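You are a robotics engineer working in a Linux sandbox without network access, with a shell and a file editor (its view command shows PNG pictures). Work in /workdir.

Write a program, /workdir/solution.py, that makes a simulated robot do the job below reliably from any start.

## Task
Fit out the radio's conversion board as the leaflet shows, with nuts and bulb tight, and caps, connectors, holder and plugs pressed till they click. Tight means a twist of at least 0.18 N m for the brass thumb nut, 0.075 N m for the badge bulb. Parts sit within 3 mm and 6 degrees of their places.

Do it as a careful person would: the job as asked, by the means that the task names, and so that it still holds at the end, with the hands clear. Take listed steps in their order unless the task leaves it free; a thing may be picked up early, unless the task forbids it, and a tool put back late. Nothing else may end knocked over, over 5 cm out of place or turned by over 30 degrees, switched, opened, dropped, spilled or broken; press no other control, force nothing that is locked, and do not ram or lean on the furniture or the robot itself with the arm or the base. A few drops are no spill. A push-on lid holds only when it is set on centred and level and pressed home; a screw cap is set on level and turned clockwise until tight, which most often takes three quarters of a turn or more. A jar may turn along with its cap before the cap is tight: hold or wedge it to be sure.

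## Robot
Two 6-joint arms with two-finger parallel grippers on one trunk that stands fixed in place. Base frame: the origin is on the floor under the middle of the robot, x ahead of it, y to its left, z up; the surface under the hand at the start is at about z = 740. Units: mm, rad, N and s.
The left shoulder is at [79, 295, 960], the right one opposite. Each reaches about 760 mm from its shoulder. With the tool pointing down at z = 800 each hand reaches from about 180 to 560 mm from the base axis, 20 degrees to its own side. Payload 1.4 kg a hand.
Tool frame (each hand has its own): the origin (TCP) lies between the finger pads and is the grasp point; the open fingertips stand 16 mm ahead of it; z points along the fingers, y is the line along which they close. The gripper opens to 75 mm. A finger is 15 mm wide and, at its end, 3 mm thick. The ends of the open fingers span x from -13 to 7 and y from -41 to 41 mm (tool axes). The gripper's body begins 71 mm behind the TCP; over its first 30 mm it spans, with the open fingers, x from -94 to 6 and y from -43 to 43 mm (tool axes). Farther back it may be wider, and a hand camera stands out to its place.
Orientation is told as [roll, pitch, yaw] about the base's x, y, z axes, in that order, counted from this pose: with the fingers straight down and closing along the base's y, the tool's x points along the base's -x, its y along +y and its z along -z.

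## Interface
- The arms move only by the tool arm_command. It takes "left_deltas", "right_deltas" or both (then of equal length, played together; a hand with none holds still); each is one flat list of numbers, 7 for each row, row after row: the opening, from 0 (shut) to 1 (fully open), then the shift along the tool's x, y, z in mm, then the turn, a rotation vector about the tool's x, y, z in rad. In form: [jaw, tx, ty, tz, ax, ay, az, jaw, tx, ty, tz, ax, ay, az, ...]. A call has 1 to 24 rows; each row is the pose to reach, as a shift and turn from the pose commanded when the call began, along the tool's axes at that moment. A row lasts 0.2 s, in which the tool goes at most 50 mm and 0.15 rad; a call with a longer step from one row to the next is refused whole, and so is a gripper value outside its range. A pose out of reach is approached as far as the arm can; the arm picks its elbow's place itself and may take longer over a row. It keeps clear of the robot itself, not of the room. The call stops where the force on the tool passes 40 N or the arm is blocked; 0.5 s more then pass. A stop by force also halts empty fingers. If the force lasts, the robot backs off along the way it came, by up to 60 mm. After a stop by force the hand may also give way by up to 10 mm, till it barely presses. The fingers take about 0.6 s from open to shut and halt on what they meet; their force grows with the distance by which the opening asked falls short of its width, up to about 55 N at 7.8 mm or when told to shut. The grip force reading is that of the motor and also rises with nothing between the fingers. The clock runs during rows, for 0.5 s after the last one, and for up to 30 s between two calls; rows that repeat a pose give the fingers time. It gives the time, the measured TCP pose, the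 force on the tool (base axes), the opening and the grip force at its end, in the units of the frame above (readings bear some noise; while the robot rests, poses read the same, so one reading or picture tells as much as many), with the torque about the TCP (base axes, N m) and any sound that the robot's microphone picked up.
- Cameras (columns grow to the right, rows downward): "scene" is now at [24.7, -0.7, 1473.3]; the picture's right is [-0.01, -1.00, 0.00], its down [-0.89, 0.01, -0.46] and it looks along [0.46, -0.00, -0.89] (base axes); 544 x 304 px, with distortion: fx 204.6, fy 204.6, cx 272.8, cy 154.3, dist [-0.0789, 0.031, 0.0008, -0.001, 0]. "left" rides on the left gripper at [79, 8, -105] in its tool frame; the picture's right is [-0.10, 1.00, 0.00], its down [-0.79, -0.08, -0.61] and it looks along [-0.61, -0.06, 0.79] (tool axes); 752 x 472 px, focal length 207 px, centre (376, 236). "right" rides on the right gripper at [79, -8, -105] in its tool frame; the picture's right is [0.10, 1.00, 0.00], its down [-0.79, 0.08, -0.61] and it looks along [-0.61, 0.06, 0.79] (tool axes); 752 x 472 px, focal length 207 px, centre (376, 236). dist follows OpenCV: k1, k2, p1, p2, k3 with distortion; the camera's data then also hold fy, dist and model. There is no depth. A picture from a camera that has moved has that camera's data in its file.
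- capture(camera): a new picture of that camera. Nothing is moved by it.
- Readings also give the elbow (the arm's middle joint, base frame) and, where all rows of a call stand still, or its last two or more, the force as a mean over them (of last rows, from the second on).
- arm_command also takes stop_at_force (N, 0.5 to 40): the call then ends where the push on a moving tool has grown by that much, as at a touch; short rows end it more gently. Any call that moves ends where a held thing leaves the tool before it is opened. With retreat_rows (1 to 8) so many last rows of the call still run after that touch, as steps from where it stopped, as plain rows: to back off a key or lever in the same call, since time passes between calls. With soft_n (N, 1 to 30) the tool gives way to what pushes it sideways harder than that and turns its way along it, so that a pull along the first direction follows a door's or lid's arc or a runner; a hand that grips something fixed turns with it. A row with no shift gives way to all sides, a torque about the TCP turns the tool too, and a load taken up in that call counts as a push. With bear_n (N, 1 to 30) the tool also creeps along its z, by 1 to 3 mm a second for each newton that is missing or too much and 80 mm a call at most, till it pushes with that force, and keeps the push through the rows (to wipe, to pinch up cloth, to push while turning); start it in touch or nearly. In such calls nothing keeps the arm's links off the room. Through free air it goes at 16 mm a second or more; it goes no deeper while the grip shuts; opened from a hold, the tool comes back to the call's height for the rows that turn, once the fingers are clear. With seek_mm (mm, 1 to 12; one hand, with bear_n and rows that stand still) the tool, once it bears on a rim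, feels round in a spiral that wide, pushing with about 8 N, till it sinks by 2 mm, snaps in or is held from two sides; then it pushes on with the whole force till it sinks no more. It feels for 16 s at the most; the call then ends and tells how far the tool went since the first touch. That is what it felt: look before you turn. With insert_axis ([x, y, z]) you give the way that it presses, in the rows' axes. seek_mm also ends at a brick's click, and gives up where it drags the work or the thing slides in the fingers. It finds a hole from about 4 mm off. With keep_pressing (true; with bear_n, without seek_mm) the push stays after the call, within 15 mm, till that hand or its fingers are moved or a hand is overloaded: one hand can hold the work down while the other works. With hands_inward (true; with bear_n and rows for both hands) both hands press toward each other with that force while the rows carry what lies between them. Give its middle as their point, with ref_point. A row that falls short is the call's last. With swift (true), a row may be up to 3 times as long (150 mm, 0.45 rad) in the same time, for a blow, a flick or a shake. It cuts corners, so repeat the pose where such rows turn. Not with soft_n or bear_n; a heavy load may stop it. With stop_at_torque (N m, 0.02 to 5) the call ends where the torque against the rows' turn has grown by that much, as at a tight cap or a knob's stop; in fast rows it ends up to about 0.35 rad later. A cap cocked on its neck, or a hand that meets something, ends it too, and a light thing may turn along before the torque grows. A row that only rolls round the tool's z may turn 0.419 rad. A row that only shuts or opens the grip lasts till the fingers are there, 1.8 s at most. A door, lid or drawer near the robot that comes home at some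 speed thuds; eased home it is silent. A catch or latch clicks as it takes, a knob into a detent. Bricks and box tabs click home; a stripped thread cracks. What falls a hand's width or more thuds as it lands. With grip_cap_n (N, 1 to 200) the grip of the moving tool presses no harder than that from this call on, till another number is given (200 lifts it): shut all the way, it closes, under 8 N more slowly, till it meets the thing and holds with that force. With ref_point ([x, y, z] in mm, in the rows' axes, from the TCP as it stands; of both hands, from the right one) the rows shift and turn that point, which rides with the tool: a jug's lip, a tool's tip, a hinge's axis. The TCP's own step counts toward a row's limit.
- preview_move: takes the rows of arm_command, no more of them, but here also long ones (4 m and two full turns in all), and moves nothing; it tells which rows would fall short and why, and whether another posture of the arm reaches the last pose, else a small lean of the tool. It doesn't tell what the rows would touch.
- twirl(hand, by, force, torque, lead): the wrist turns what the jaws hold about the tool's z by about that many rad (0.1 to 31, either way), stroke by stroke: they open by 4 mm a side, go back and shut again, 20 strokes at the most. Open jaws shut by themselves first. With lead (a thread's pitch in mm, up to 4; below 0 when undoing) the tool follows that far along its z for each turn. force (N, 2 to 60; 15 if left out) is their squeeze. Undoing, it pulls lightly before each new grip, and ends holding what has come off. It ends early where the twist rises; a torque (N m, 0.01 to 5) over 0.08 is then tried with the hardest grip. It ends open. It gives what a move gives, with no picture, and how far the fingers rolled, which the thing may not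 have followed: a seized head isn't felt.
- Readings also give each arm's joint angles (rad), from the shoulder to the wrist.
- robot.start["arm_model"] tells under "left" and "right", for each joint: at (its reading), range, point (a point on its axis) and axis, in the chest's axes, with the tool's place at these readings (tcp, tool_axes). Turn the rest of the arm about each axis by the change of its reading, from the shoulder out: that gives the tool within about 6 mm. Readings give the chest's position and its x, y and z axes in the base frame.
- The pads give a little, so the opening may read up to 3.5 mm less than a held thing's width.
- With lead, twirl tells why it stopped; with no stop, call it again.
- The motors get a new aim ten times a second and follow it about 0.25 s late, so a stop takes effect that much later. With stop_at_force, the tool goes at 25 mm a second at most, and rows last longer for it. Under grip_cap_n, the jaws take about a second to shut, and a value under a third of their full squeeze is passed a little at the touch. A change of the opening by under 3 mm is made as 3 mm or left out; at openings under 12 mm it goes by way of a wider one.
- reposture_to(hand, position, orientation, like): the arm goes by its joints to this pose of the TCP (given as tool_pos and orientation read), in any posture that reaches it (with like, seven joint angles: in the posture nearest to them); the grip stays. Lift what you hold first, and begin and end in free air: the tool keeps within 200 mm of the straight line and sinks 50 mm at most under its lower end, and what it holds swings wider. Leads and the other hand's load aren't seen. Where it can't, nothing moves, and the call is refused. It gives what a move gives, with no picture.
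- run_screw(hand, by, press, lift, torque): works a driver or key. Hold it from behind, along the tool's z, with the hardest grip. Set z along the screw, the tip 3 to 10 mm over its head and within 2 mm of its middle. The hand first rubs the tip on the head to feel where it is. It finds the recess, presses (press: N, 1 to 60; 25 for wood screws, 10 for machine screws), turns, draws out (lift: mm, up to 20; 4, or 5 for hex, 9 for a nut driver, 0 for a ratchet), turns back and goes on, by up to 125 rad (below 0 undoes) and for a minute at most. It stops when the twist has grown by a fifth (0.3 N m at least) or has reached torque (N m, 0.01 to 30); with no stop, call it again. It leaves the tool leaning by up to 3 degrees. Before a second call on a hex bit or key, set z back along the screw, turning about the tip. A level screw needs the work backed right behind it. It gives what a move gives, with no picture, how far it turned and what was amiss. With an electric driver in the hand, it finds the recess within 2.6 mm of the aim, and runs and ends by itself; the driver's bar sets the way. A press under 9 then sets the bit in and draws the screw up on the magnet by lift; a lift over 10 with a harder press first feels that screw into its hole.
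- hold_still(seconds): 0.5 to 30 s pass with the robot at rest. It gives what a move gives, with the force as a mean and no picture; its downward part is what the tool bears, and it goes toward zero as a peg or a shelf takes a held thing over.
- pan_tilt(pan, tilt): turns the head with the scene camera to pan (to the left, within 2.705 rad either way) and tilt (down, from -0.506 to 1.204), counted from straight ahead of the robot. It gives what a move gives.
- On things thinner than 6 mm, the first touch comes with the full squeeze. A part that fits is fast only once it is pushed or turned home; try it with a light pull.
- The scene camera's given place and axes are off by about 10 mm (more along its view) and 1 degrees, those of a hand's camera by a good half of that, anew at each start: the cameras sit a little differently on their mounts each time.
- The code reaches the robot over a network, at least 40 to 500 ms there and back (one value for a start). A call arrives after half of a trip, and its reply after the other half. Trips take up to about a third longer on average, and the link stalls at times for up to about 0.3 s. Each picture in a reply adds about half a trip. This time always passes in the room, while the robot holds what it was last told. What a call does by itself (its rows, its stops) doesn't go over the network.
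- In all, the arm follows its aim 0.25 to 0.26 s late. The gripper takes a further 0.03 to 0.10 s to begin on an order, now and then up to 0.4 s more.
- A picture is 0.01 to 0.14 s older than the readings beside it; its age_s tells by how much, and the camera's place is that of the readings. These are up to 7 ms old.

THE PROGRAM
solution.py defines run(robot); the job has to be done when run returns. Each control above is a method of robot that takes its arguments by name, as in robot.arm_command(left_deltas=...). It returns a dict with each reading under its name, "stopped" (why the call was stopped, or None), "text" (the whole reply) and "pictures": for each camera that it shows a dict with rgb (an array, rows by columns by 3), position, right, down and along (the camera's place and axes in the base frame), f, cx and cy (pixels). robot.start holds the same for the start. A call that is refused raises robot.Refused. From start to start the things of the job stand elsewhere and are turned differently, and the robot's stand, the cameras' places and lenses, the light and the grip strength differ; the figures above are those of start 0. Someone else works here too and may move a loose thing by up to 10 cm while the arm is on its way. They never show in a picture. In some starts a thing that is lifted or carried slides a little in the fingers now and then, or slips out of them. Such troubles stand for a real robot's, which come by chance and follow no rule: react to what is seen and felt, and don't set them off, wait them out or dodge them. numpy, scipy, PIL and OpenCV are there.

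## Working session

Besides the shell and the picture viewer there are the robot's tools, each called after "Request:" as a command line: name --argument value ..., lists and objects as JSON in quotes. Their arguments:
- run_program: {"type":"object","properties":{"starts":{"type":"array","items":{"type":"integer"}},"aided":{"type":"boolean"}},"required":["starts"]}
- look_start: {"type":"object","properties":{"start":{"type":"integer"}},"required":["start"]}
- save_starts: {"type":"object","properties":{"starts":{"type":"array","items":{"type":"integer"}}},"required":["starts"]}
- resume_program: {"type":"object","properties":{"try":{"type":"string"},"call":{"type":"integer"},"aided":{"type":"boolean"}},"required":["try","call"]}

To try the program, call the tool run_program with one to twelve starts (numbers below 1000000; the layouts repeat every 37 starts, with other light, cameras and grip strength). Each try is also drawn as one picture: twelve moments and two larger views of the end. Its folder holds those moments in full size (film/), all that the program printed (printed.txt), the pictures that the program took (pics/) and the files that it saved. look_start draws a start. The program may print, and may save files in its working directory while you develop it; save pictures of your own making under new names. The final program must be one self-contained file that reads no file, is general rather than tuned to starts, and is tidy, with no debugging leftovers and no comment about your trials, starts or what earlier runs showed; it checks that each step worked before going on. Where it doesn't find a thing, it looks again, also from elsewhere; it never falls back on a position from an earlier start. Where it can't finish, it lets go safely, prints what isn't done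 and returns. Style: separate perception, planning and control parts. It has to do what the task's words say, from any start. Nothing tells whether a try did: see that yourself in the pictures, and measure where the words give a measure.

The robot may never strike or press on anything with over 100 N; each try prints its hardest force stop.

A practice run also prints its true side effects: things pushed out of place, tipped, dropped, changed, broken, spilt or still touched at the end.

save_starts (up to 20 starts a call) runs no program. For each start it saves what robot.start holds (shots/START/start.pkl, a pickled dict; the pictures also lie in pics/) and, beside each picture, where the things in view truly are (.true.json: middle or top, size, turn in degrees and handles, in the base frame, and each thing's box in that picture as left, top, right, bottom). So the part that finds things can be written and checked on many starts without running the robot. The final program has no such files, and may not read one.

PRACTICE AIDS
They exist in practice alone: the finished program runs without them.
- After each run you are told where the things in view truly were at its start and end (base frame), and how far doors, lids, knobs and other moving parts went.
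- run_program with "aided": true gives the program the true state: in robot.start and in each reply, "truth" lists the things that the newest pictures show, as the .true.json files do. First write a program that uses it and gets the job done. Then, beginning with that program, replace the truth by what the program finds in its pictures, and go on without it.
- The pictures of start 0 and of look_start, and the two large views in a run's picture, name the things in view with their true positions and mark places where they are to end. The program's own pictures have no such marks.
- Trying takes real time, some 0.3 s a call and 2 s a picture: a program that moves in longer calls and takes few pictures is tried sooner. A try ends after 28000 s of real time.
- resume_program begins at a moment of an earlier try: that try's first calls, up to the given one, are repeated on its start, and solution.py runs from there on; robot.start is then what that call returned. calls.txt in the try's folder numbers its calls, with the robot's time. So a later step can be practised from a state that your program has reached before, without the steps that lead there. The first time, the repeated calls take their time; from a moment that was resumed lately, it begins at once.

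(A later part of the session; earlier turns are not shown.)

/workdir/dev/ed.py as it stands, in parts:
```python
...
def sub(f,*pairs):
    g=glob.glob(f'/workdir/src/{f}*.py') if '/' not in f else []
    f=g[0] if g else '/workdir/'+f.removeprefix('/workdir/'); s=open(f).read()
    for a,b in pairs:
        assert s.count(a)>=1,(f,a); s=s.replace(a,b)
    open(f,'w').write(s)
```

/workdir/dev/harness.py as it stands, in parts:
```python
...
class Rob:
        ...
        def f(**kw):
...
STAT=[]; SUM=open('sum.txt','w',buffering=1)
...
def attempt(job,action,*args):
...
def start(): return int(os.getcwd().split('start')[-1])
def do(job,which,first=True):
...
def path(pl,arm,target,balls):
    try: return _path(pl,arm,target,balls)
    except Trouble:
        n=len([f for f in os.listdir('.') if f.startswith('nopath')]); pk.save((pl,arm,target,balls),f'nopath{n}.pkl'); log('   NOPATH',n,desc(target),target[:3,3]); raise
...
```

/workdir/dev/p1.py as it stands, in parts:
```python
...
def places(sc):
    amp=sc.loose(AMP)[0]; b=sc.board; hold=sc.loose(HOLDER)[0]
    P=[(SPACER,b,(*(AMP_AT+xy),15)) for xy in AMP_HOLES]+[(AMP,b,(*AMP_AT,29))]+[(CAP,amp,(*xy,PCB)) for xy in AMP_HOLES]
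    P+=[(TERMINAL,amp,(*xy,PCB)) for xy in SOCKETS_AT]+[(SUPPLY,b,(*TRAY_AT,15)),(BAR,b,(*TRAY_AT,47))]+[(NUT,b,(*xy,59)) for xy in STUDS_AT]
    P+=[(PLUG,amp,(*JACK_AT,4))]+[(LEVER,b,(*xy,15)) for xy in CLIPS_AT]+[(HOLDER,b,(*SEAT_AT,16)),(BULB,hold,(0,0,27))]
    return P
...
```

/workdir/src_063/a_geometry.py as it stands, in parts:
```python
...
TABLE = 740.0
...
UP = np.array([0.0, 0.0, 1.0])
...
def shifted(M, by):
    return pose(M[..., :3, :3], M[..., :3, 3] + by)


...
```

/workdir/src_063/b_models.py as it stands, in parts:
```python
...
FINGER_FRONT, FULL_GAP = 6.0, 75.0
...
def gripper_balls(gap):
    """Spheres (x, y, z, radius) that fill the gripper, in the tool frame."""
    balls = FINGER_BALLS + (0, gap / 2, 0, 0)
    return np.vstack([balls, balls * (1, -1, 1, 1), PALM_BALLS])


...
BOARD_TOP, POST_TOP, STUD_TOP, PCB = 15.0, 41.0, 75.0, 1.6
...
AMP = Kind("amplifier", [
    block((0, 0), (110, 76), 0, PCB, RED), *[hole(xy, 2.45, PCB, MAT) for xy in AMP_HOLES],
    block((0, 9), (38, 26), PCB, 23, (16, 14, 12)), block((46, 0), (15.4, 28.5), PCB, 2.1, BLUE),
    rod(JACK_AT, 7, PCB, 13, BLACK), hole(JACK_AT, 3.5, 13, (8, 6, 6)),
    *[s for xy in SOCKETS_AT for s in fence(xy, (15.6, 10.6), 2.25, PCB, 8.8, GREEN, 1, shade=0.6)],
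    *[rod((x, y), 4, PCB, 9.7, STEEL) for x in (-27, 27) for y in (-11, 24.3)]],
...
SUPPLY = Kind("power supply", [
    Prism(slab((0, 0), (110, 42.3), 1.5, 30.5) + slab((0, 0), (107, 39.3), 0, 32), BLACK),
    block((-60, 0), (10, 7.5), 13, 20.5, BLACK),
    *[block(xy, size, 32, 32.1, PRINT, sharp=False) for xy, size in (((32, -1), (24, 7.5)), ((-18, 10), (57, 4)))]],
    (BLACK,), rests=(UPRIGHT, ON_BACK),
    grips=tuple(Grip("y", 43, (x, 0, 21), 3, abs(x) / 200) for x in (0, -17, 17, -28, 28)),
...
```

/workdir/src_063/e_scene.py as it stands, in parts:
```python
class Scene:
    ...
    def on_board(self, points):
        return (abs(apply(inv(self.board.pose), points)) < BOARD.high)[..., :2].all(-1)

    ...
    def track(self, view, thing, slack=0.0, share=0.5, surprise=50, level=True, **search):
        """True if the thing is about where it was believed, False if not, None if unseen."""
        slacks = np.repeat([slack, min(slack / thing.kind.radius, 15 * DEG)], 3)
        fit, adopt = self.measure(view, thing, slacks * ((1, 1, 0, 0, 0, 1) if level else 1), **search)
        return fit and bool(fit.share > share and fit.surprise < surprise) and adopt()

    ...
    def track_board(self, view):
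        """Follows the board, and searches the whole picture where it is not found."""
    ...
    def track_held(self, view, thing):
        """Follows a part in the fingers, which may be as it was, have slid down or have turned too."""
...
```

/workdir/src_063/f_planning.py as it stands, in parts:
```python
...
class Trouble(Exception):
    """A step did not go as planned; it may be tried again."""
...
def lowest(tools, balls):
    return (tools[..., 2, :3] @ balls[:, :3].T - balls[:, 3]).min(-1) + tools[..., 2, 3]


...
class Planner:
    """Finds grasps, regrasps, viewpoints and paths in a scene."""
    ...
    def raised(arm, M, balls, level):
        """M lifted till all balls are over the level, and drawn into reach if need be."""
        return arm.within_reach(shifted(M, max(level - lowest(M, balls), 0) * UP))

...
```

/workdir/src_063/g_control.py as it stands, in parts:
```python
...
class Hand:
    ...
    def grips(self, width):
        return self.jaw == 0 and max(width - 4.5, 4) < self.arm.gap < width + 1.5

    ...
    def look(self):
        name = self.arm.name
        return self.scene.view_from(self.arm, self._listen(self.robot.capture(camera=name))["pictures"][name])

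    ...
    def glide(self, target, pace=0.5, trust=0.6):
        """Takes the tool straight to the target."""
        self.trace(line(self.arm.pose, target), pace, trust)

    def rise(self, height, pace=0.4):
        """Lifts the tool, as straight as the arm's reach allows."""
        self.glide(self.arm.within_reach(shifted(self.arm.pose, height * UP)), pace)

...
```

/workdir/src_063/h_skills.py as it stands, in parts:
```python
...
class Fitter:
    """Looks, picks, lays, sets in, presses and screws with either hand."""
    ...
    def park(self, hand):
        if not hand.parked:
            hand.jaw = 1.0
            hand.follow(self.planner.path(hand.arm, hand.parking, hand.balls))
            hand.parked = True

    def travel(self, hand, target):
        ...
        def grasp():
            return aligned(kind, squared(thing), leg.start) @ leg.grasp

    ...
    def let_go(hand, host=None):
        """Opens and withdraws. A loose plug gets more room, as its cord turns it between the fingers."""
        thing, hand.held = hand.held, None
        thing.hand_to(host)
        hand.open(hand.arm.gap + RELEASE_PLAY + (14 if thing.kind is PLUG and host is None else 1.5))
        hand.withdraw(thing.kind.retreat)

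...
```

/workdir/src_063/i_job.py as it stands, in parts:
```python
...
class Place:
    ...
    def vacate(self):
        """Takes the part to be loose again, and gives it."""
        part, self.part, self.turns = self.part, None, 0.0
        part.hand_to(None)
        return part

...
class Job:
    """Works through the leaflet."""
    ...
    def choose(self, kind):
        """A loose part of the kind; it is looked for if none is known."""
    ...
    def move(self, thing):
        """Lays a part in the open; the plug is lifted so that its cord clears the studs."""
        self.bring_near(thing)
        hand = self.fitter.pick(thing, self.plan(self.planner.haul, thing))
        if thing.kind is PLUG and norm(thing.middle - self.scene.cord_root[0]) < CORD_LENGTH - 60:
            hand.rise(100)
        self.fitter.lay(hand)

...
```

```bash
cd /workdir && cat src/b_models.py; cat dev/harness.py; cat dev/go.sh
```

```text
# ======================================================================================
# Models
# ======================================================================================

# Colours of level faces, in a picture scaled so that the mat has the colour MAT.
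MAT, SHADED_MAT = (80, 103, 103), (58, 68, 56)
WHITE, CREAM, BLACK, GREY = (205, 190, 168), (195, 172, 122), (37, 33, 29), (48, 44, 40)
GREEN, DARK_GREEN, RED, BLUE = (88, 152, 90), (33, 55, 33), (125, 30, 17), (40, 35, 70)
WOOD, MDF, BRASS, STEEL = (170, 126, 76), (129, 97, 52), (138, 90, 15), (130, 116, 98)
GLINTING_BRASS, PRINT, PALE_GREEN, CORD = (205, 158, 52), (105, 95, 78), (100, 112, 86), (128, 40, 29)


class Solid:
    """A convex piece of a model: it can be hit by rays, outlined and kept clear of."""

    def __init__(self, corners, colour, sharp=True, shade=0.44, glint=None):
        self.corners = np.array(corners, float)
        self.low, self.high = self.corners.min(0), self.corners.max(0)
        self.middle, self.radius = (self.low + self.high) / 2, norm(self.high - self.low) / 2
        self.colour, self.sharp, self.shade, self.glint = np.array(colour, float), sharp, shade, glint
        self.bulky = (self.high - self.low).min() > 0.6

    def looks(self, rays, normals):
        """Its colours under light from above, for directions in the room's axes."""
        colours = self.colour * (1 - self.shade * (1 - np.clip(normals[:, 2:], -0.4, 1)))
        if self.glint is not None:
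            mirrored = rays[:, 2:] - 2 * (rays * normals).sum(1, keepdims=True) * normals[:, 2:]
            colours += (self.glint - colours) * np.exp((mirrored - 1) / 0.05)
        return colours


class Prism(Solid):
    """The convex hull of some corners."""

    def __init__(self, corners, colour, **looks):
        super().__init__(corners, colour, **looks)
        hull = ConvexHull(self.corners)
        planes = hull.equations.round(6) + 0.0
        self.planes = np.unique(planes, axis=0)
        self.ridges = [self.corners[np.delete(face, k)]
                       for i, face in enumerate(hull.simplices)
                       for k, j in enumerate(hull.neighbors[i])
                       if j > i and planes[i, :3] @ planes[j, :3] < 0.99]

    def hit(self, origin, rays):
        slope = rays @ self.planes[:, :3].T
        t = -(self.planes[:, :3] @ origin + self.planes[:, 3]) / np.where(slope == 0, 1e-9, slope)
        entries = np.where(slope < 0, t, -np.inf)
        first = entries.max(1)
        inside = (first > 0) & (first <= np.where(slope < 0, np.inf, t).min(1))
        return np.where(inside, first, np.inf), self.planes[entries.argmax(1), :3]

    def outline(self, eye, step):
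        for a, b in self.ridges:
            yield from _dots_on_line(a, b, step)

    def distance(self, points):
        beyond = np.maximum(self.low - points, points - self.high)
        return np.maximum((points @ self.planes[:, :3].T + self.planes[:, 3]).max(-1),
                          norm(np.maximum(beyond, 0), axis=-1) + np.minimum(beyond.max(-1), 0))


class Cone(Solid):
    """An upright frustum between two (height, radius) rings."""

    def __init__(self, xy, foot, top, colour, **looks):
        self.centre = np.array([*xy, 0.0])
        (self.z0, self.r0), (self.z1, self.r1) = foot, top
        self.flare = (self.r1 - self.r0) / (self.z1 - self.z0)
        super().__init__([self.centre + (r * np.cos(a), r * np.sin(a), z)
                          for z, r in (foot, top) for a in np.arange(12) * np.pi / 6],
                         colour, **looks)

    def hit(self, origin, rays):
        o = origin - self.centre
        r, rise = self.r0 + self.flare * (o[2] - self.z0), self.flare * rays[:, 2]
        a, b = (rays[:, :2] ** 2).sum(1) - rise ** 2 + 1e-12, rays[:, :2] @ o[:2] - r * rise
        root = b * b - a * (o[:2] @ o[:2] - r * r)
        t = (-b - np.sqrt(np.maximum(root, 0))) / a
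        p = o + t[:, None] * rays
        t[(root <= 0) | (t <= 0) | (p[:, 2] < self.z0) | (p[:, 2] > self.z1)] = np.inf
        normals = unit(unit(p * (1, 1, 0)) - self.flare * UP)
        if not self.z0 <= o[2] <= self.z1:
            z, r, way = (self.z1, self.r1, 1) if o[2] > self.z1 else (self.z0, self.r0, -1)
            to_end = (z - o[2]) / (rays[:, 2] + 1e-12)
            on_end = (to_end > 0) & (norm(o[:2] + to_end[:, None] * rays[:, :2], axis=1) <= r)
            t[on_end], normals[on_end] = to_end[on_end], way * UP
        return t, normals

    def outline(self, eye, step):
        for z, r in ((self.z1, self.r1), (self.z0, self.r0))[:1 + self.bulky]:
            if r > step / 2:
                n = int(np.clip(2 * np.pi * r / step, 8, 32))
                spokes = rot("z", np.arange(n) * 2 * np.pi / n)
                yield self.centre + r * spokes[:, :, 0] + z * UP, spokes[:, :, 1]
        e = eye - self.centre
        cosine = (self.r0 + self.flare * (e[2] - self.z0)) / norm(e[:2])
        if abs(cosine) < 1:
            for u in rot("z", np.arctan2(e[1], e[0]) + np.arccos(cosine) * np.r_[1, -1])[:, :, 0]:
                yield from _dots_on_line(self.centre + u * self.r0 + self.z0 * UP,
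                                         self.centre + u * self.r1 + self.z1 * UP, step)

    def distance(self, points):
        p = points - self.centre
        out = norm(p[..., :2], axis=-1) - max(self.r0, self.r1)
        over = np.maximum(self.z0 - p[..., 2], p[..., 2] - self.z1)
        return np.where((out > 0) & (over > 0), np.hypot(out, over), np.maximum(out, over))


def _dots_on_line(a, b, step):
    length = norm(b - a)
    if length > 0.8 * step:
        n = min(int(length / step) + 1, 40)
        yield a + np.outer((np.arange(n) + 0.7) / (n + 0.4), b - a), np.tile(unit(b - a), (n, 1))


def slab(xy, size, z0, z1):
    return [(xy[0] + i * size[0] / 2, xy[1] + j * size[1] / 2, z)
            for i in (-1, 1) for j in (-1, 1) for z in (z0, z1)]


def block(xy, size, z0, z1, colour, **looks):
    return Prism(slab(xy, size, z0, z1), colour, **looks)


def rod(xy, radius, z0, z1, colour, **looks):
    return Cone(xy, (z0, radius), (z1, radius), colour, **looks)


def hole(xy, radius, z, colour):
    return rod(xy, radius, z - 0.05, z + 0.05, colour)


def lathe(profile, colour, **looks):
    return [Cone((0, 0), a, b, colour, **looks) for a, b in zip(profile, profile[1:]) if b[0] > a[0]]


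def fence(xy, inner, wall, z0, z1, colour, bevel, **looks):
    """Four walls round a pocket, with a bevel that leads into it."""
    section = [(0, z0), (0, z1 - bevel), (bevel, z1), (wall, z1), (wall, z0)]
    return [Prism([(xy[0] + i * (inner[0] / 2 + out), xy[1] + j * (inner[1] / 2 + out), z)
                   for out, z in section for i, j in ends], colour, **looks)
            for ends in (((1, 1), (1, -1)), ((-1, 1), (-1, -1)), ((1, 1), (-1, 1)), ((1, -1), (-1, -1)))]


# One finger by levels along the tool's z: (z, rear edge, thickness); the front edge is at x = 6.
FINGER = np.array([(15.4, -4.7, 3.2), (0, -17.4, 5.7), (-8, -22.6, 7), (-40, -43.5, 19.7), (-62, -90, 23)])
FINGER_FRONT, FULL_GAP = 6.0, 75.0
PAD_POINTS = np.array([(x, 0, z) for x in (-4, 0, 2.5, 4.5) for z in (4, 8, 11, 13.5)])    # between the pads


def finger(side, gap):
    return [Prism([(x, side * (gap / 2 + y), z) for z, rear, thick in FINGER[levels]
                   for x in (FINGER_FRONT, rear) for y in (0, thick)], GREY, sharp=sharp, shade=0)
            for levels, sharp in ((slice(0, 3), True), (slice(2, 4), True), (slice(3, 5), False))]


FINGER_SOLIDS = {side: finger(side, 0) for side in (1, -1)}
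PALM_SOLIDS = [block((-44, 0), (100, 90), -100, -62, GREY)]
CAMERA_AT = np.array([79.0, 0.0, -105.0])
TRUNK_FRONT, TRUNK_TOP, SHOULDER_RADIUS = 168.0, 868.0, 76.0     # with the margin that the arms keep


def _finger_balls():
    for z in (13.8, 11, 7.5, 4, 0, -5, -11, -18, -26, -35, -45, -55):
        rear, thick = (np.interp(-z, -FINGER[:, 0], FINGER[:, k]) for k in (1, 2))
        r = thick / 2
        for x in np.linspace(FINGER_FRONT - r, rear + r, int((FINGER_FRONT - rear) / thick) + 2):
            yield x, r, z, r


FINGER_BALLS = np.array(list(_finger_balls()))
PALM_BALLS = np.array(
    [(x, y, z, 10) for x in np.linspace(-85, -3, 6) for y in np.linspace(-36, 36, 5) for z in (-71, -92)]
    + [(-88, y, -68, 15) for y in np.linspace(-32, 32, 5)]
    + [(-44, 0, z, r) for z, r in ((-125, 36), (-165, 36), (-205, 40), (-240, 48))]
    + [(x, 0, -126, 13) for x in (10, 30, 50)] + [(86, y, -115, 21.5) for y in (-8, 8)])


def gripper_balls(gap):
    """Spheres (x, y, z, radius) that fill the gripper, in the tool frame."""
    balls = FINGER_BALLS + (0, gap / 2, 0, 0)
    return np.vstack([balls, balls * (1, -1, 1, 1), PALM_BALLS])


def gripper_bodies(tool, gap):
    return [(PALM_SOLIDS, tool)] + [(solids, tool @ pose(p=(0, side * gap / 2, 0)))
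                                    for side, solids in FINGER_SOLIDS.items()]


@dataclass(frozen=True)
class Grip:
    """Where a part is held: the fingers close along its "x" or "y" over `point`,
    which then lies `depth` ahead of the TCP."""
    axis: str
    width: float
    point: tuple
    depth: float
    cost: float = 0.0


@dataclass(frozen=True)
class Thread:
    """How a part is screwed home."""
    pitch: float
    squeeze: float
    tight: float    # the twist that counts as tight, with a margin
    limit: float    # the rise of the twist at which a stroke is stopped
    push: float     # on the last turn, so that what the part is screwed into doesn't turn along


UPRIGHT, UPSIDE_DOWN, ON_SIDE, ON_BACK = np.eye(3), rot("x", np.pi), rot("y", np.pi / 2), rot("x", -np.pi / 2)
ON_NECK_AND_RIM = rot("y", 49 * DEG)
ON_PIN = rot("y", np.array([67, 50]) * DEG)     # a plug whose stiff cord holds its tail up


@dataclass(eq=False)
class Kind:
    """A kind of thing. Its frame stands at the middle of its foot, as it is fitted."""
    name: str
    solids: list
    palette: tuple = ()         # the colours by which it is spotted
    count: int = 1
    rests: tuple = (UPRIGHT,)   # the ways in which it can lie, the usual one first
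    turns: int = 1              # how often it looks the same in a turn about z; 0 if round
    grips: tuple = ()
    squeeze: float = 40.0
    entry: float = 0.0          # how deep it goes into its place
    approach: float = 12.0      # from how far over that it has to come straight down
    retreat: float = 16.0       # how far the open fingers draw back from it before they rise
    stop: float = 0.0           # how far over its seat it rests till it is pressed or screwed
    capture: float = 2.0        # from how far aside it still slides in
    clicks: bool = False
    thread: Thread = None
    self_righting: float = 0.0  # the lean from which it safely settles upright
    lean: float = 0.0           # how far it may lean about its x when it is taken or let go
    tilt_cost: float = 0.3      # how much a tool tilted by 45 degrees hampers fitting it
    cord_free: tuple = ()       # sizes of the areas round its middle in which the cord would be caught

    def __post_init__(self):
        self.corners = np.vstack([s.corners for s in self.solids])
        self.low, self.high = self.corners.min(0), self.corners.max(0)
        self.middle = (self.low + self.high) / 2
        self.radius = norm(self.corners - self.middle, axis=1).max()

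    @property
    def hull(self):
        """Points that fill its bounding box."""
        ticks = [np.linspace(a, b, int((b - a) / 16) + 2) for a, b in zip(self.low, self.high)]
        return np.stack(np.meshgrid(*ticks), -1).reshape(-1, 3)

    def resting(self, R, xy, floor=TABLE):
        """The pose with axes R and the middle over xy, touching the floor."""
        middle, lowest = R @ self.middle, (R[..., 2, :] @ self.corners.T).min(-1)
        return pose(R, (np.asarray(xy) @ np.eye(2, 3) - middle) * (1, 1, 0)
                    + np.multiply.outer(floor - lowest, UP))


BOARD_TOP, POST_TOP, STUD_TOP, PCB = 15.0, 41.0, 75.0, 1.6
AMP_AT, TRAY_AT, SEAT_AT = np.array([-62.65, -44.9]), np.array([-58.5, 52.5]), (86, 50.5)
CLIPS_AT, STUDS_AT = [(44, -52), (100, -52)], [TRAY_AT + (0, y) for y in (34, -34)]
AMP_HOLES = [(x, y) for y in (32, -32) for x in (-49, 49)]
SOCKETS_AT, JACK_AT = [(-18, -27), (18, -27)], (-42, 0)
CORD_ROOT, CORD_LENGTH = np.array([-65.0, 0.0, 17.0]), 230.0    # from the power supply to the plug

OPEN_FINGERS = Kind("open fingers", finger(1, FULL_GAP) + finger(-1, FULL_GAP))
BOARD = Kind("board", [
    block((0, 0), (260, 190), 3, BOARD_TOP, MDF),
    *[rod(AMP_AT + xy, 1.8, BOARD_TOP, POST_TOP, WHITE) for xy in AMP_HOLES],
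    *[rod(xy, 2.7, BOARD_TOP, STUD_TOP, STEEL, sharp=False) for xy in STUDS_AT],
    *fence(TRAY_AT, (112.8, 44.7), 4.1, BOARD_TOP, 22, (165, 120, 72), 2, shade=0.5),
    *[s for xy in CLIPS_AT for s in fence(xy, (30.9, 20.8), 3, BOARD_TOP, 20.2, (135, 128, 122), 1.2, shade=0.6)],
    rod(SEAT_AT, 18, BOARD_TOP, 27, WHITE), hole(SEAT_AT, 9.1, 27, (100, 85, 65))])
LEAFLET = Kind("leaflet", [
    Prism([(x, y, z) for x, z in outline for y in (-212, 212)], colour, sharp=sharp, shade=0.1)
    for outline, colour, sharp in ((((0, 0), (0, 4), (75, 124), (76, 122)), WHITE, True),
                                   (((75, 124), (76, 122), (170, 276), (171, 274)), WHITE, False),
                                   (((2, 0), (171, 272), (175, 0)), MDF, False))])
STAND = Kind("stand", [
    block((0, 0), (40, 100), 0, 17, WOOD),
    hole((0, 27), 9.75, 17, (120, 90, 55)), hole((0, -27), 7.5, 17, (120, 90, 55))], (WOOD,))
SPACER = Kind("spacer", [
    rod((0, 0), 6, 0, 14, WHITE), *[hole((0, 0), 2.3, z, (90, 85, 75)) for z in (0, 14)]],
    (WHITE, CREAM), count=4, rests=(UPRIGHT, ON_SIDE), turns=0, grips=(Grip("y", 12, (0, 0, 8), 9),),
    entry=26, self_righting=25 * DEG)
AMP = Kind("amplifier", [
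    block((0, 0), (110, 76), 0, PCB, RED), *[hole(xy, 2.45, PCB, MAT) for xy in AMP_HOLES],
    block((0, 9), (38, 26), PCB, 23, (16, 14, 12)), block((46, 0), (15.4, 28.5), PCB, 2.1, BLUE),
    rod(JACK_AT, 7, PCB, 13, BLACK), hole(JACK_AT, 3.5, 13, (8, 6, 6)),
    *[s for xy in SOCKETS_AT for s in fence(xy, (15.6, 10.6), 2.25, PCB, 8.8, GREEN, 1, shade=0.6)],
    *[rod((x, y), 4, PCB, 9.7, STEEL) for x in (-27, 27) for y in (-11, 24.3)]],
    (RED, BLACK, GREEN, BLUE), grips=(Grip("y", 26, (0, 9, 15), 6), Grip("x", 38, (0, 7, 17), 8)), squeeze=50, entry=12)
CAP = Kind("cap", [
    *lathe([(0, 5.9), (13.1, 5.9), (15, 4)], BLACK, shade=0.6), hole((0, 0), 2.7, 0, (22, 20, 18))],
    (BLACK,), count=4, rests=(ON_SIDE, UPRIGHT, UPSIDE_DOWN), turns=0, grips=(Grip("y", 12, (0, 0, 7.5), 9.5),),
    squeeze=55, entry=10.4, stop=1.5, clicks=True, self_righting=25 * DEG)
TERMINAL = Kind("terminal block", [
    block((0, 0), (15.2, 10.2), 0, 7, GREEN), block((0, 0), (17, 13), 7, 22, GREEN),
    *[block((x, y), (4, 0.1), 10, 15, (35, 50, 25)) for x in (-4, 4) for y in (-6.5, 6.5)],
    *[hole((x, 0), 2.5, 22, STEEL) for x in (-4, 4)]],
    (GREEN,), count=2, rests=(ON_BACK, UPRIGHT, ON_SIDE, UPSIDE_DOWN), turns=2,
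    grips=(Grip("x", 17, (0, 0, 15), 9), Grip("y", 13, (0, 0, 15), 9)),
    squeeze=55, entry=7, stop=6, capture=1.5, clicks=True, self_righting=10 * DEG, tilt_cost=0.8)
SUPPLY = Kind("power supply", [
    Prism(slab((0, 0), (110, 42.3), 1.5, 30.5) + slab((0, 0), (107, 39.3), 0, 32), BLACK),
    block((-60, 0), (10, 7.5), 13, 20.5, BLACK),
    *[block(xy, size, 32, 32.1, PRINT, sharp=False) for xy, size in (((32, -1), (24, 7.5)), ((-18, 10), (57, 4)))]],
    (BLACK,), rests=(UPRIGHT, ON_BACK),
    grips=tuple(Grip("y", 43, (x, 0, 21), 3, abs(x) / 200) for x in (0, -17, 17, -28, 28)),
    squeeze=55, entry=5.6, approach=58, lean=20 * DEG, cord_free=((90, 66),))
LABEL = block((0, 0), (98, 30), 30.5, 32, PRINT)    # the printed area of the supply
BAR = Kind("clamp bar", [
    block((0, 0), (22, 90), 0, 12, WOOD),
    *[hole((0, y), 3.65, z, (60, 50, 35)) for y in (-34, 34) for z in (0, 12)]],
    (WOOD,), rests=(UPRIGHT, ON_SIDE), turns=2, grips=(Grip("x", 22, (0, 0, 6.5), 9.5),), entry=28,
    cord_free=((22, 88), (42, 28)))
NUT = Kind("thumb nut", [
    *lathe([(0, 7.7), (7, 7.7), (7, 13), (15, 13)], BRASS, shade=0.55, glint=GLINTING_BRASS),
    *[hole((0, 0), 3.1, z, (30, 25, 10)) for z in (0, 15)]],
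    (BRASS, GLINTING_BRASS), count=2, rests=(UPRIGHT, UPSIDE_DOWN, ON_SIDE, ON_NECK_AND_RIM), turns=0,
    grips=(Grip("y", 26, (0, 0, 11), 8), Grip("y", 26, (0, 0, 7.5), 12, 3)),
    entry=16, stop=5.5, thread=Thread(1.0, 50, 0.35, 0.4, 0), cord_free=((36, 22), (22, 36)))
PLUG = Kind("plug", [
    rod((0, 0), 2.75, 0, 9, STEEL, sharp=False),
    *lathe([(9, 5.8), (30.5, 5.8), (30.5, 4.2), (40.5, 2.4)], BLACK)],
    (BLACK,), rests=(ON_SIDE, *ON_PIN), turns=0, grips=(Grip("y", 11.6, (0, 0, 21), 9.5),),
    squeeze=55, entry=9, retreat=70, stop=8, clicks=True)
LEVER = Kind("lever connector", [
    block((0, 0), (30, 20), 0, 12.5, DARK_GREEN),
    *[block((5.67 * i, 0), (4.3, 16.3), 12.5, 14, WHITE) for i in range(-2, 3)]],
    (DARK_GREEN, PALE_GREEN, WHITE), count=2, rests=(UPRIGHT, ON_BACK, ON_SIDE, UPSIDE_DOWN), turns=2,
    grips=(Grip("y", 20, (0, 0, 11.5), 10), Grip("x", 30, (0, 0, 11.5), 10), Grip("x", 30, (0, 0, 5), 10, 3)),
    squeeze=55, entry=5, stop=4, capture=1.5, clicks=True)
HOLDER = Kind("lamp holder", [
    *lathe([(0, 9), (11, 9), (11, 13.1), (45.3, 13.1)], WHITE, shade=0.3),
    hole((0, 0), 6.3, 45.3, (140, 125, 110))],
    (WHITE, CREAM), rests=(ON_SIDE, UPRIGHT, UPSIDE_DOWN), turns=0, grips=(Grip("y", 26, (0, 0, 30), 4),),
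    squeeze=55, entry=11.5, stop=10, clicks=True, self_righting=8 * DEG)
BULB = Kind("bulb", [
    rod((0, 0), 5.9, 0, 20.4, STEEL, sharp=False),
    *lathe([(20.4, 6.9), (26.6, 11.2), (46.3, 11.2), (52.6, 8.6), (56, 3.2)], CREAM, shade=0.1)],
    (WHITE, CREAM), rests=(ON_SIDE,), turns=0, grips=(Grip("y", 22.4, (0, 0, 37), 5.5),), squeeze=20,
    entry=18, stop=5, thread=Thread(2.0, 35, 0.1, 0.25, 22))

# Room on and beside the board that will be taken up.
FITTINGS = Kind("fittings", [
    block(AMP_AT, (110, 76), BOARD_TOP, 52, RED), block(TRAY_AT, (110, 43), BOARD_TOP, 47, BLACK),
    block(TRAY_AT, (26, 94), 47, STUD_TOP, WOOD)])
CORD_ARCH = Kind("cord", [Prism(
    [(-95, -60, 95), (-95, -30, 95), (-140, -60, 85), (-110, 20, 90), (-125, 58, 40), (-170, -40, 60),
     (-170, 55, 60), (-180, -40, 0), (-180, 55, 0), (-125, -60, 0), (-125, 58, 0)], BLACK)])
CORD_LANE = block((-237, 30), (214, 204), 0, 60, CORD)  # where cord and plug come to lie once the supply is in

AFTER_SUPPLY = (BAR, NUT, LEVER, HOLDER, BULB)
LOOSE_KINDS = (AMP, SUPPLY, STAND, BAR, LEVER, BULB, HOLDER, NUT, TERMINAL, PLUG, SPACER, CAP)


"""dev wrapper: logging, checkpoints"""
import sys,os,time,pickle,inspect
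sys.path.insert(0,'/workdir/dev')
import prog,pk
from prog import *
np.set_printoptions(precision=2,suppress=True,linewidth=200)
LOG=open('log.txt','w',buffering=1)
def log(*a): print(*a,file=LOG)
class Rob:
    IS_ROBOT=1
    def __init__(s,robot,n=0): s.r=robot; s.n=n; s.start=robot.start; s.Refused=robot.Refused; s.last=robot.start; s.recs=[]
    def __getattr__(s,name):
        def f(**kw):
            who=[fr.function for fr in inspect.stack(0)[1:11] if fr.function not in('_send','w','run','f','follow','trace','attempt','_listen','act')]
            try: r=getattr(s.r,name)(**kw)
            except s.Refused as e: s.n+=1; log(s.n,name,'REFUSED',e); raise
            s.n+=1; s.last=r; h='left' if 'left_deltas' in kw or kw.get('hand')=='left' else 'right'
            if name in('arm_command','twirl'):
                extra=[l for l in r['text'].split('\n') if not l.startswith(('left_','right_','chest','head','clock','left joints','right joints'))]
                log(s.n,f"{r['clock']:.0f}s",h[0],'<'.join(who[:3]),len(kw.get(h+'_deltas',[]))//7,np.array(r[h+'_tool_pos']),'F',np.array(r.get(h+'_mean force',r[h+'_force'])),'M',np.array(r[h+'_moment']),'gap',r[h+'_finger_gap'],r[h+'_grip_force'],*extra)
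            else: log(s.n,name,kw,'<'.join(who[1:4]))
            if 'truth' in r: s.truth=r['truth']
            return r
        return f
def wrap(cls,name,after):
    g=getattr(cls,name)
    def w(*a,**k):
        r=g(*a,**k); after(r,*a,**k); return r
    setattr(cls,name,w)
D=np.array([1,1,1,1/DEG,1/DEG,1/DEG])
_ms=Scene.measure
def measure(sc,v,t,*a,**k):
    f,ad=_ms(sc,v,t,*a,**k); fs=[fr.function for fr in inspect.stack(0)[1:4]]
    if not f or 'survey' in fs[:2] or '_settle' in fs or fs[1]=='track_around': return f,ad
    log('      fit',t.kind.name,f.count,f'{f.share:.2f} {f.surprise:.0f}',(f.move*D).round(1))
    def adopt():
        if fs[0]=='track_held' and a and a[0][2]: log('      SLID'); STAT.append('~')
        return ad()
    return f,adopt
Scene.measure=measure
def _look(v,h):
    v.n=h.robot.n; h.robot.view=v
    os.makedirs('st',exist_ok=True)
    pickle.dump(dict(cam=v.camera,arm=h.arm.name,tool=h.arm.pose,gap=h.arm.gap,things=[(t.kind.name,t.pose,isinstance(t.parent,Arm)) for t in h.scene.things],f=v.f,c=v.centre),open(f'st/{v.n}.pkl','wb'))
    cv2.imwrite(f'st/{v.n}.jpg',(np.exp(v.log)-20).clip(0,255).astype('u1')[...,::-1],[cv2.IMWRITE_JPEG_QUALITY,97,cv2.IMWRITE_JPEG_SAMPLING_FACTOR,cv2.IMWRITE_JPEG_SAMPLING_FACTOR_444])
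wrap(Hand,'look',_look)
def desc(T): return f'yaw {np.arctan2(-T[0,1],T[1,1])/DEG:.0f} tilt {tilt_of(T)/DEG:.0f}'
def _leg(l,j,f,t,*a,**k):
    if isinstance(l,tuple): l,ps=l; STAT.append(f'ROOM{len(ps)}'); log('  ROOM',[(p.kind.name,p.middle.round()) for p in ps])
    if l.width is None: STAT.append('H'); return log('  LEG',t.kind.name,t.middle.round(),l.arm.name,desc(l.start@l.grasp),'askew',l.gap,'lean %.2f'%(l.start@l.grasp)[2,1],'axis',l.grasp[:3,1].round(2))
    log('  LEG',t.kind.name,t.middle.round(),l.arm.name,desc(l.start@l.grasp),'->',desc(l.end@l.grasp),'final lean %.2f'%l.lean[2,1] if l.lean is not None else l.end[:3,3].round(),'width',l.width)
wrap(Job,'plan',_leg)
wrap(Planner,'lead_in',lambda r,*a: r and (log('   LEAD IN'),STAT.append('^')))
def ck(job,rob): pk.save(job,f'ck{rob.n}.pkl'); log('CHECKPOINT',rob.n)
def resume(robot,path):
    rob=Rob(robot,int(path.split('ck')[-1].split('.')[0])); return pk.load('/workdir/runs/'+path,rob),rob


CUR=[None]
def where(place,th): return untwist(inv(aligned(th.kind,place.pose,th.pose))@th.pose)*D
def _wh(r,h,*a,**k):
    p=CUR[0]
    if p is not None and h.held is not None and h.held.kind is p.kind and norm(h.held.pose[:3,3]-p.pose[:3,3])<45: log('      at',where(p,h.held).round(1))
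wrap(Hand,'_send',_wh)
wrap(Fitter,'_sight',lambda r,f,h,p: log('      seen',where(p,h.held).round(1),'slid',(untwist(h.held.local@h.leg.grasp,h.held.local[:3,3])*D)[[0,2,4]].round(1),'sd',np.sqrt(np.linalg.eigvalsh(h.held.doubt(p.host,h.held.pose[:3,3])[:2,:2])).round(1),tru(f.robot,f.scene,h.held)))
KEY={'spacer':'spacer','amplifier':'amplifier','cap':'cap','terminal block':'terminal','power supply':'supply','clamp bar':'bar','thumb nut':'nut','plug':'plug','lever connector':'lever','lamp holder':'holder','bulb':'bulb'}
def tru(rob,sc,th):
    T=getattr(rob,'__dict__').get('truth')
    if not T: return ''
    T=T if isinstance(T,list) else T.get('things',[])
    for b in T:
        if b['name']=='conversion board': rob.tb=b
    b=rob.__dict__.get('tb'); c=[t for t in T if KEY[th.kind.name] in t['name']]
    if not b or not c: return 'truth -'
    B=pose(rot('z',b['yaw']*DEG),(*b['centre'][:2],740)); mine=inv(sc.board.pose)@th.pose; W=B@mine; m=apply(W,th.kind.middle)
    t=min(c,key=lambda t:norm(t['centre']-m)); dy=(t['yaw']-np.arctan2(W[1,0],W[0,0])/DEG+90)%180-90
    return f"TRUE-err {((t['centre']-m)@B[:3,:3]).round(1)} tilt {t['tilt']} ({np.arccos(min(W[2,2],1))/DEG:.0f})"+(f' dyaw {dy:.0f}' if th.kind.turns else '')
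wrap(RimSearch,'missed',lambda r,s,at: (log('   MISSED',at,'next',s.aim),STAT.append('m')))
wrap(Job,'confirm',lambda r,j,p: log('   RESTS',where(p,p.part),tru(j.fitter.robot,j.scene,p.part)))
wrap(Planner,'stroke',lambda r,*a: log('  STROKE',r[0].name,len(r[1]),desc(a[2]@r[1][0])))
wrap(Fitter,'screw',lambda r,f,p,n: (log('   SCREWED',r,round(p.turns,2)),STAT.append(f'{p.turns:.2f}')))
wrap(Fitter,'press_home',lambda r,f,p,*a: (log('   POKED',r),STAT.append(f'poke{r:d}')))
wrap(Fitter,'lay',lambda *a: STAT.append('l'))
wrap(Fitter,'drag',lambda r,f,t,*a: (STAT.append('D'),log('   DRAGGED',t.known,t.middle.round())))
wrap(Fitter,'cord_by',lambda r,f,t: (r and STAT.append('CORD'),log('   CORD',r)))
wrap(Planner,'drag',lambda r,p,t: r and log('  LEG drag',t.middle.round(),r[0].name,(apply(r[1],(0,0,15))-t.middle).round(),'tilt',(np.arccos(-r[1][2,2])/DEG).round(),'room',r[0].reach(r[1])[1]))
wrap(Fitter,'search',lambda *a: STAT.append('s'))
_rv=Fitter.review
def review(f,things):
    def g():
        for t in things:
            if not t.inspected: STAT.append('r'); log('   REVIEW',t.kind.name,t.middle.round())
            yield t
    return _rv(f,g())
Fitter.review=review
STAT=[]; SUM=open('sum.txt','w',buffering=1)
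_att=Job.attempt
def attempt(job,action,*args):
    rob=job.fitter.robot; p=args[0] if args and isinstance(args[0],Place) else None; CUR[0]=p; name=action.__name__+(f' {job.places.index(p)} {p.kind.name}' if p else ' '+args[0].name if args else ''); n0=rob.n; STAT.clear()
    log('STEP',name)
    def act(*a):
        try: return action(*a)
        except Trouble as t: log('   TROUBLE',t); STAT.append(f'[{rob.n}: {str(t)[:70]}]'); raise
    try: return _att(job,act,*args)
    finally:
        if rob.n>n0: print(name,n0,*STAT,file=SUM); ck(job,rob)
Job.attempt=attempt
def start(): return int(os.getcwd().split('start')[-1])
def do(job,which,first=True):
    try:
        if first: job.attempt(job.fitter.find_board); job.attempt(job.fitter.explore); print('missing',[k.name for k in job.scene.missing()],file=SUM)
        if first=='g':
            job.attempt(job.complete)
            for action,*p in job.steps():
                if action==job.gather:
                    with suppress(Trouble): job.attempt(action,*p)
        dep={4:[0,1,2,3],5:[4],6:[4],7:[4],8:[4],9:[4],10:[4],12:[11],13:[12],14:[12],15:[4,11],19:[18]}; bad=set()
        for action,*p in job.steps():
            if not p or action==job.gather: continue
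            if action==job.clear_lane:
                if 11 in which and not job.places[11].part:
                    with suppress(Trouble): job.attempt(action,*p)
                continue
            p=p[0]; i=job.places.index(p)
            if action==job.clear_cord:
                if 11 in which and 11 not in bad and not job.places[12].part:
                    with suppress(Trouble): job.attempt(action,p)
                continue
            if i in bad or bad&set(dep.get(i,[])): bad.add(i); continue
            if i in which and not (p.done and not p.kind.thread):
                try: job.attempt(action,p)
                except Trouble as t: print('FAILED',i,t); print('FAILED',i,file=SUM); bad.add(i)
    except Trouble as t: print('stopped',t)
    for h in job.fitter.hands.values(): job.fitter.park(h)
    print('cpu',round(time.process_time()),'calls',job.fitter.robot.n,'left',[i for i,p in enumerate(job.places) if not p.done and i in which],file=SUM)

_path=Planner.path
def path(pl,arm,target,balls):
    try: return _path(pl,arm,target,balls)
    except Trouble:
        n=len([f for f in os.listdir('.') if f.startswith('nopath')]); pk.save((pl,arm,target,balls),f'nopath{n}.pkl'); log('   NOPATH',n,desc(target),target[:3,3]); raise
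Planner.path=path
_ls=Scene.label_shows
def label_shows(view,t):
    st=cv2.morphologyEx(view.log[...,1],cv2.MORPH_TOPHAT,np.ones((9,9),'u1')); f=silhouette(view,[([LABEL],t.pose)],0); r=_ls(view,t)
    log('   LABEL',r,t.pose[:3,2],f.sum(),[(st[f]>th).mean().round(3) for th in (.2,.25,.35)]); STAT.append(f'LAB{r:d}'); return r
Scene.label_shows=staticmethod(label_shows)
def resume_at(robot,path,n,lost=()):
    """state of an older checkpoint, arms as they stand now"""
    job,rob=resume(robot,path); rob.n=n
    for h in job.fitter.hands.values():
        h.arm.moved_to(h.arm.told_pose(robot.start),np.zeros(3)); h.arm.gap=robot.start[h.arm.name+'_finger_gap']; h.aim=h.told; h.parked=h.arm.pose[2,3]>950
    for t in job.scene.parts:
        if t.kind in lost and t.loose: t.forget()
    return job,rob
wrap(Planner,'sweep',lambda r,p,t: r and log('  LEG sweep',t.middle.round(),r[0].name,(apply(r[1],(0,0,15))-t.middle).round(),'z',r[1][:3,2],'way',norm((r[2]-r[1])[:3,3]).round(),'room',r[0].reach(r[1])[1]))
#!/bin/bash
# go.sh 'steps' [first]
cd /workdir && ./build.sh && printf "import sys; sys.path.insert(0,'/workdir/dev')\nfrom harness import *\ndef run(robot): do(Job(Rob(robot)), $1, ${2:-True})\n" > solution.py; cat solution.py | tail -1
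```

```bash
cd /workdir && ls runs | tail -16; sed -n 655,680p runs/064_start299/calls.txt | cut -c1-220; cat dev/ps.py; cat dev/su.sh; for d in runs/060_*; do echo $d; grep -E "fit 11|clear_cord" $d/sum.txt; done
```

```text
063_start200
063_start237
063_start274
064_start296
064_start297
064_start298
064_start299
064_start300
064_start301
064_start302
064_start303
064_start304
064_start305
064_start306
064_start311
065_start299
655 1156.2 s arm_command
656 1157.5 s pan_tilt
657 1157.8 s capture
658 1162.0 s arm_command
659 1162.3 s capture
660 1166.5 s arm_command
661 1166.8 s capture
662 1169.3 s arm_command
663 1170.7 s arm_command
664 1171.0 s capture
665 1173.5 s arm_command
666 1175.0 s arm_command
667 1175.3 s capture
668 1177.3 s arm_command
669 1181.2 s arm_command
670 1183.1 s arm_command
671 1183.4 s capture
672 1186.1 s arm_command
673 1187.5 s arm_command
674 1188.7 s arm_command
675 1190.9 s arm_command
676 1191.2 s capture
677 1196.5 s arm_command
678 1196.8 s capture
679 1201.8 s arm_command
680 1202.1 s capture
# ps.py RUN name...  contact sheet of a plain run's pictures
import sys,cv2,numpy as np
out=[]
for n in sys.argv[2:]:
    side={'l':'left','r':'right'}[n[-1]]; im=cv2.imread(f'/workdir/runs/{sys.argv[1]}/pics/{int(n[:-1]):03d}_{side}.png'); c=cv2.resize(im[:400,100:652],(320,232),interpolation=cv2.INTER_AREA); c=(255*(c/255.)**0.7).astype('u1'); cv2.putText(c,n,(4,16),0,.55,(0,255,255),1); out.append(c)
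while len(out)%4: out.append(0*out[0])
cv2.imwrite('/workdir/v/a.png',np.vstack([np.hstack(out[i:i+4]) for i in range(0,len(out),4)]))
#!/bin/bash
# su.sh RUN : summaries without the uneventful lines
for d in $(ls -d /workdir/runs/$1_* | sort -t t -k3 -n); do echo "== ${d##*_}: $(grep -v -E '^(find_board|explore|missing \[\]|(gather [a-z ]+|fit [0-9]+ [a-z ]+) [0-9]+( (l|H|~|m|poke1)){0,3}$|(tighten|run_down) [0-9]+ [a-z ]+ [0-9]+ [0-9.]+$)' $d/sum.txt | sed -E 's/^fit //; s/move stopped: stopped in row [0-9]+ \([a-z]+ hand\)//g; s/the (power supply|terminal block|lever connector|cap|spacer|amplifier|plug|bulb|lamp holder|thumb nut|clamp bar) //g' | cut -c1-${2:-230} | tr '\n' ';')"; done
runs/060_start260
fit 11 power supply 508 CORD H l CORD H l l ^
clear_cord 11 power supply 584 s
runs/060_start262
fit 11 power supply 463 H l ^
clear_cord 11 power supply 506
runs/060_start272
fit 11 power supply 452 ^
clear_cord 11 power supply 479 s
runs/060_start274
fit 11 power supply 594 H l ^
clear_cord 11 power supply 646 s
runs/060_start286
fit 11 power supply 554
clear_cord 11 power supply 578 s H [594: the plug is not held right]
runs/060_start287
fit 11 power supply 446 CORD H l CORD H l ~ ^ [507: the power supply is not in its place] s H l ^ ~
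clear_cord 11 power supply 559 s
runs/060_start288
fit 11 power supply 535 r
clear_cord 11 power supply 564
runs/060_start289
fit 11 power supply 455 H l ^
clear_cord 11 power supply 497
runs/060_start290
fit 11 power supply 613 l
clear_cord 11 power supply 660
runs/060_start291
fit 11 power supply 580 ^
clear_cord 11 power supply 605 s
runs/060_start293
fit 11 power supply 498
clear_cord 11 power supply 526 s
runs/060_start295
fit 11 power supply 533 CORD H l CORD H l [577: the power supply is not held right] l CORD H l CORD H l ^ ~
clear_cord 11 power supply 645
```

```bash
cd /workdir && cat runs/065_start299/printed.txt | tail -20 | cut -c1-250; cat dev/ed.py; cat build.sh
```

```text
4.7
import glob
def sub(f,*pairs):
    g=glob.glob(f'/workdir/src/{f}*.py') if '/' not in f else []
    f=g[0] if g else '/workdir/'+f.removeprefix('/workdir/'); s=open(f).read()
    for a,b in pairs:
        assert s.count(a)>=1,(f,a); s=s.replace(a,b)
    open(f,'w').write(s)
#!/bin/bash
cd /workdir && cat src/?_*.py > dev/prog.py
```

```bash
cd /workdir/dev && python - <<'EOF'
import ed
ed.sub('b_m',("BOARD_TOP, POST_TOP, STUD_TOP, PCB = 15.0, 41.0, 75.0, 1.6","BOARD_TOP, TRAY_TOP, POST_TOP, STUD_TOP, PCB = 15.0, 22.0, 41.0, 75.0, 1.6"),
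 ("4.1, BOARD_TOP, 22, (165","4.1, BOARD_TOP, TRAY_TOP, (165"))
ed.sub('e_s',('''    def track_around(self, view, but):
''','''    def board_has_gone(self, view):
        """Follows the board and the amplifier on it; True if neither shows where it should."""
        seen = self.track_board(view)
        for thing in self.things:
            if thing.parent is self.board and thing.kind is AMP:
                seen = self.track(view, thing, 0.15, 0.45, 16) or self.track(view, thing, 1) or seen
        return seen is False

    def track_around(self, view, but):
'''))
ed.sub('h_s',('''        scene, view = self.scene, hand.look()
        seen = scene.track_board(view)
        for thing in scene.things:
            if thing.parent is scene.board and thing.kind is AMP:
                seen = scene.track(view, thing, 0.15, 0.45, 16) or scene.track(view, thing, 1) or seen
        if seen is False:
''','''        scene, view = self.scene, hand.look()
        if scene.board_has_gone(view):
'''),
('''        hand.jaw = min(leg.gap / FULL_GAP, 1.0)
        self.travel(hand, shifted(grasp(), 30 * UP))
''','''        hand.jaw, from_board = min(leg.gap / FULL_GAP, 1.0), scene.on_board(thing.middle)
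        if from_board and kind is SUPPLY:   # the fingers must not close on the rim of its tray
            tool = self.planner.raised(hand.arm, leg.start @ leg.grasp, hand.balls, TABLE + TRAY_TOP + 7)
            leg.grasp = inv(leg.start) @ tool
        self.travel(hand, shifted(grasp(), 30 * UP))
'''),
('''        hand.rise(25)
        if not hand.grips(leg.width):
            raise Trouble(f"the {kind.name} is not held right")
        scene.track_held(hand.look(), thing)
        return hand
''','''        self._lift(hand, from_board)
        return hand

    def _lift(self, hand, from_board):
        """Lifts the part that has just been gripped, and sees that it comes, and comes alone."""
        thing, down = hand.held, hand.arm.pose
        hand.rise(25)
        view = hand.look()
        if from_board and self.scene.board_has_gone(view):
            hand.glide(down, 0.15)
            self.let_go(hand)
            raise Trouble(f"the board comes along with the {thing.kind.name}")
        if not hand.grips(hand.leg.width):
            raise Trouble(f"the {thing.kind.name} is not held right")
        self.scene.track_held(view, thing)
'''))
EOF
cd /workdir && grep -n "within_reach" -A14 src/c_belief.py | head -60
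```

```text
111:    def within_reach(self, M):
112-        """M, or the pose next to it on the same level that the arm can take."""
113-        inward = unit((shoulder(self.side) - M[:3, 3]) * (1, 1, 0))
114-        poses = shifted(M, np.outer((0, 10, 20, 35, 50, 70, -15, -30, -60), inward))
115-        return poses[np.minimum(self.reach(poses)[1], 0.01).argmax()]
116-
117-    def joints_for(self, M):
118-        q = self.reach(M)[0]
119-        return q - (self._true_joints(q) - q - self.errors[self.OFFSET])
120-
121-    def jacobian(self, camera=False):
122-        """The world twist of the tool, or of its camera, for each error of the belief."""
123-        _, points, axes = chain(self.side, self._true_joints(self.q))
124-        joints = adjoint(self.base) @ np.c_[np.cross(points, axes), axes].T
125-        mount = adjoint(self.pose @ self.mount) * camera
```

```bash
cd /workdir/dev && python - <<'EOF'
import ed
ed.sub('h_s',('''            tool = self.planner.raised(hand.arm, leg.start @ leg.grasp, hand.balls, TABLE + TRAY_TOP + 7)
            leg.grasp = inv(leg.start) @ tool
''','''            tool = leg.start @ leg.grasp
            leg.grasp = inv(leg.start) @ shifted(tool, max(TABLE + TRAY_TOP + 7 - lowest(tool, hand.balls), 0) * UP)
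'''))
EOF
cd /workdir && ./build.sh && cat > solution.py <<'EOF'
import sys; sys.path.insert(0,'/workdir/dev')
from harness import *
import harness
DEEP=[0]
_pick=Fitter.pick
def pick(f,thing,leg):
    if thing.kind is SUPPLY and f.scene.on_board(thing.middle):
        tool=leg.start@leg.grasp; low=lowest(tool,gripper_balls(leg.gap))-TABLE; STAT.append(f'tips{low:.1f}')
        if DEEP[0]:
            DEEP[0]=0; prog.TRAY_TOP=0; STAT.append('DEEP')
            leg.grasp=inv(leg.start)@shifted(tool,(18.5-low)*UP)
            ct=Planner.can_take; Planner.can_take=lambda *a: True
            try: return _pick(f,thing,leg)
            finally: prog.TRAY_TOP=22.; Planner.can_take=ct
    return _pick(f,thing,leg)
Fitter.pick=pick
_lift=Fitter._lift
def lift(f,h,fb):
    if fb: STAT.append(f'gap{h.arm.gap}')
    return _lift(f,h,fb)
Fitter._lift=lift
def run(robot):
    job=Job(Rob(robot)); do(job,[11],True)
    p=job.places[11]
    def retake(p):
        t=p.vacate() if p.part else job.choose(SUPPLY)
        job.move(t)
    for deep in (0,1):
        DEEP[0]=deep
        try:
            job.attempt(retake,p); job.attempt(job.fit,p)
        except Trouble as t: print('FAILED',t,file=SUM); break
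    for h in job.fitter.hands.values(): job.fitter.park(h)
EOF
```

```text
(no output)
```

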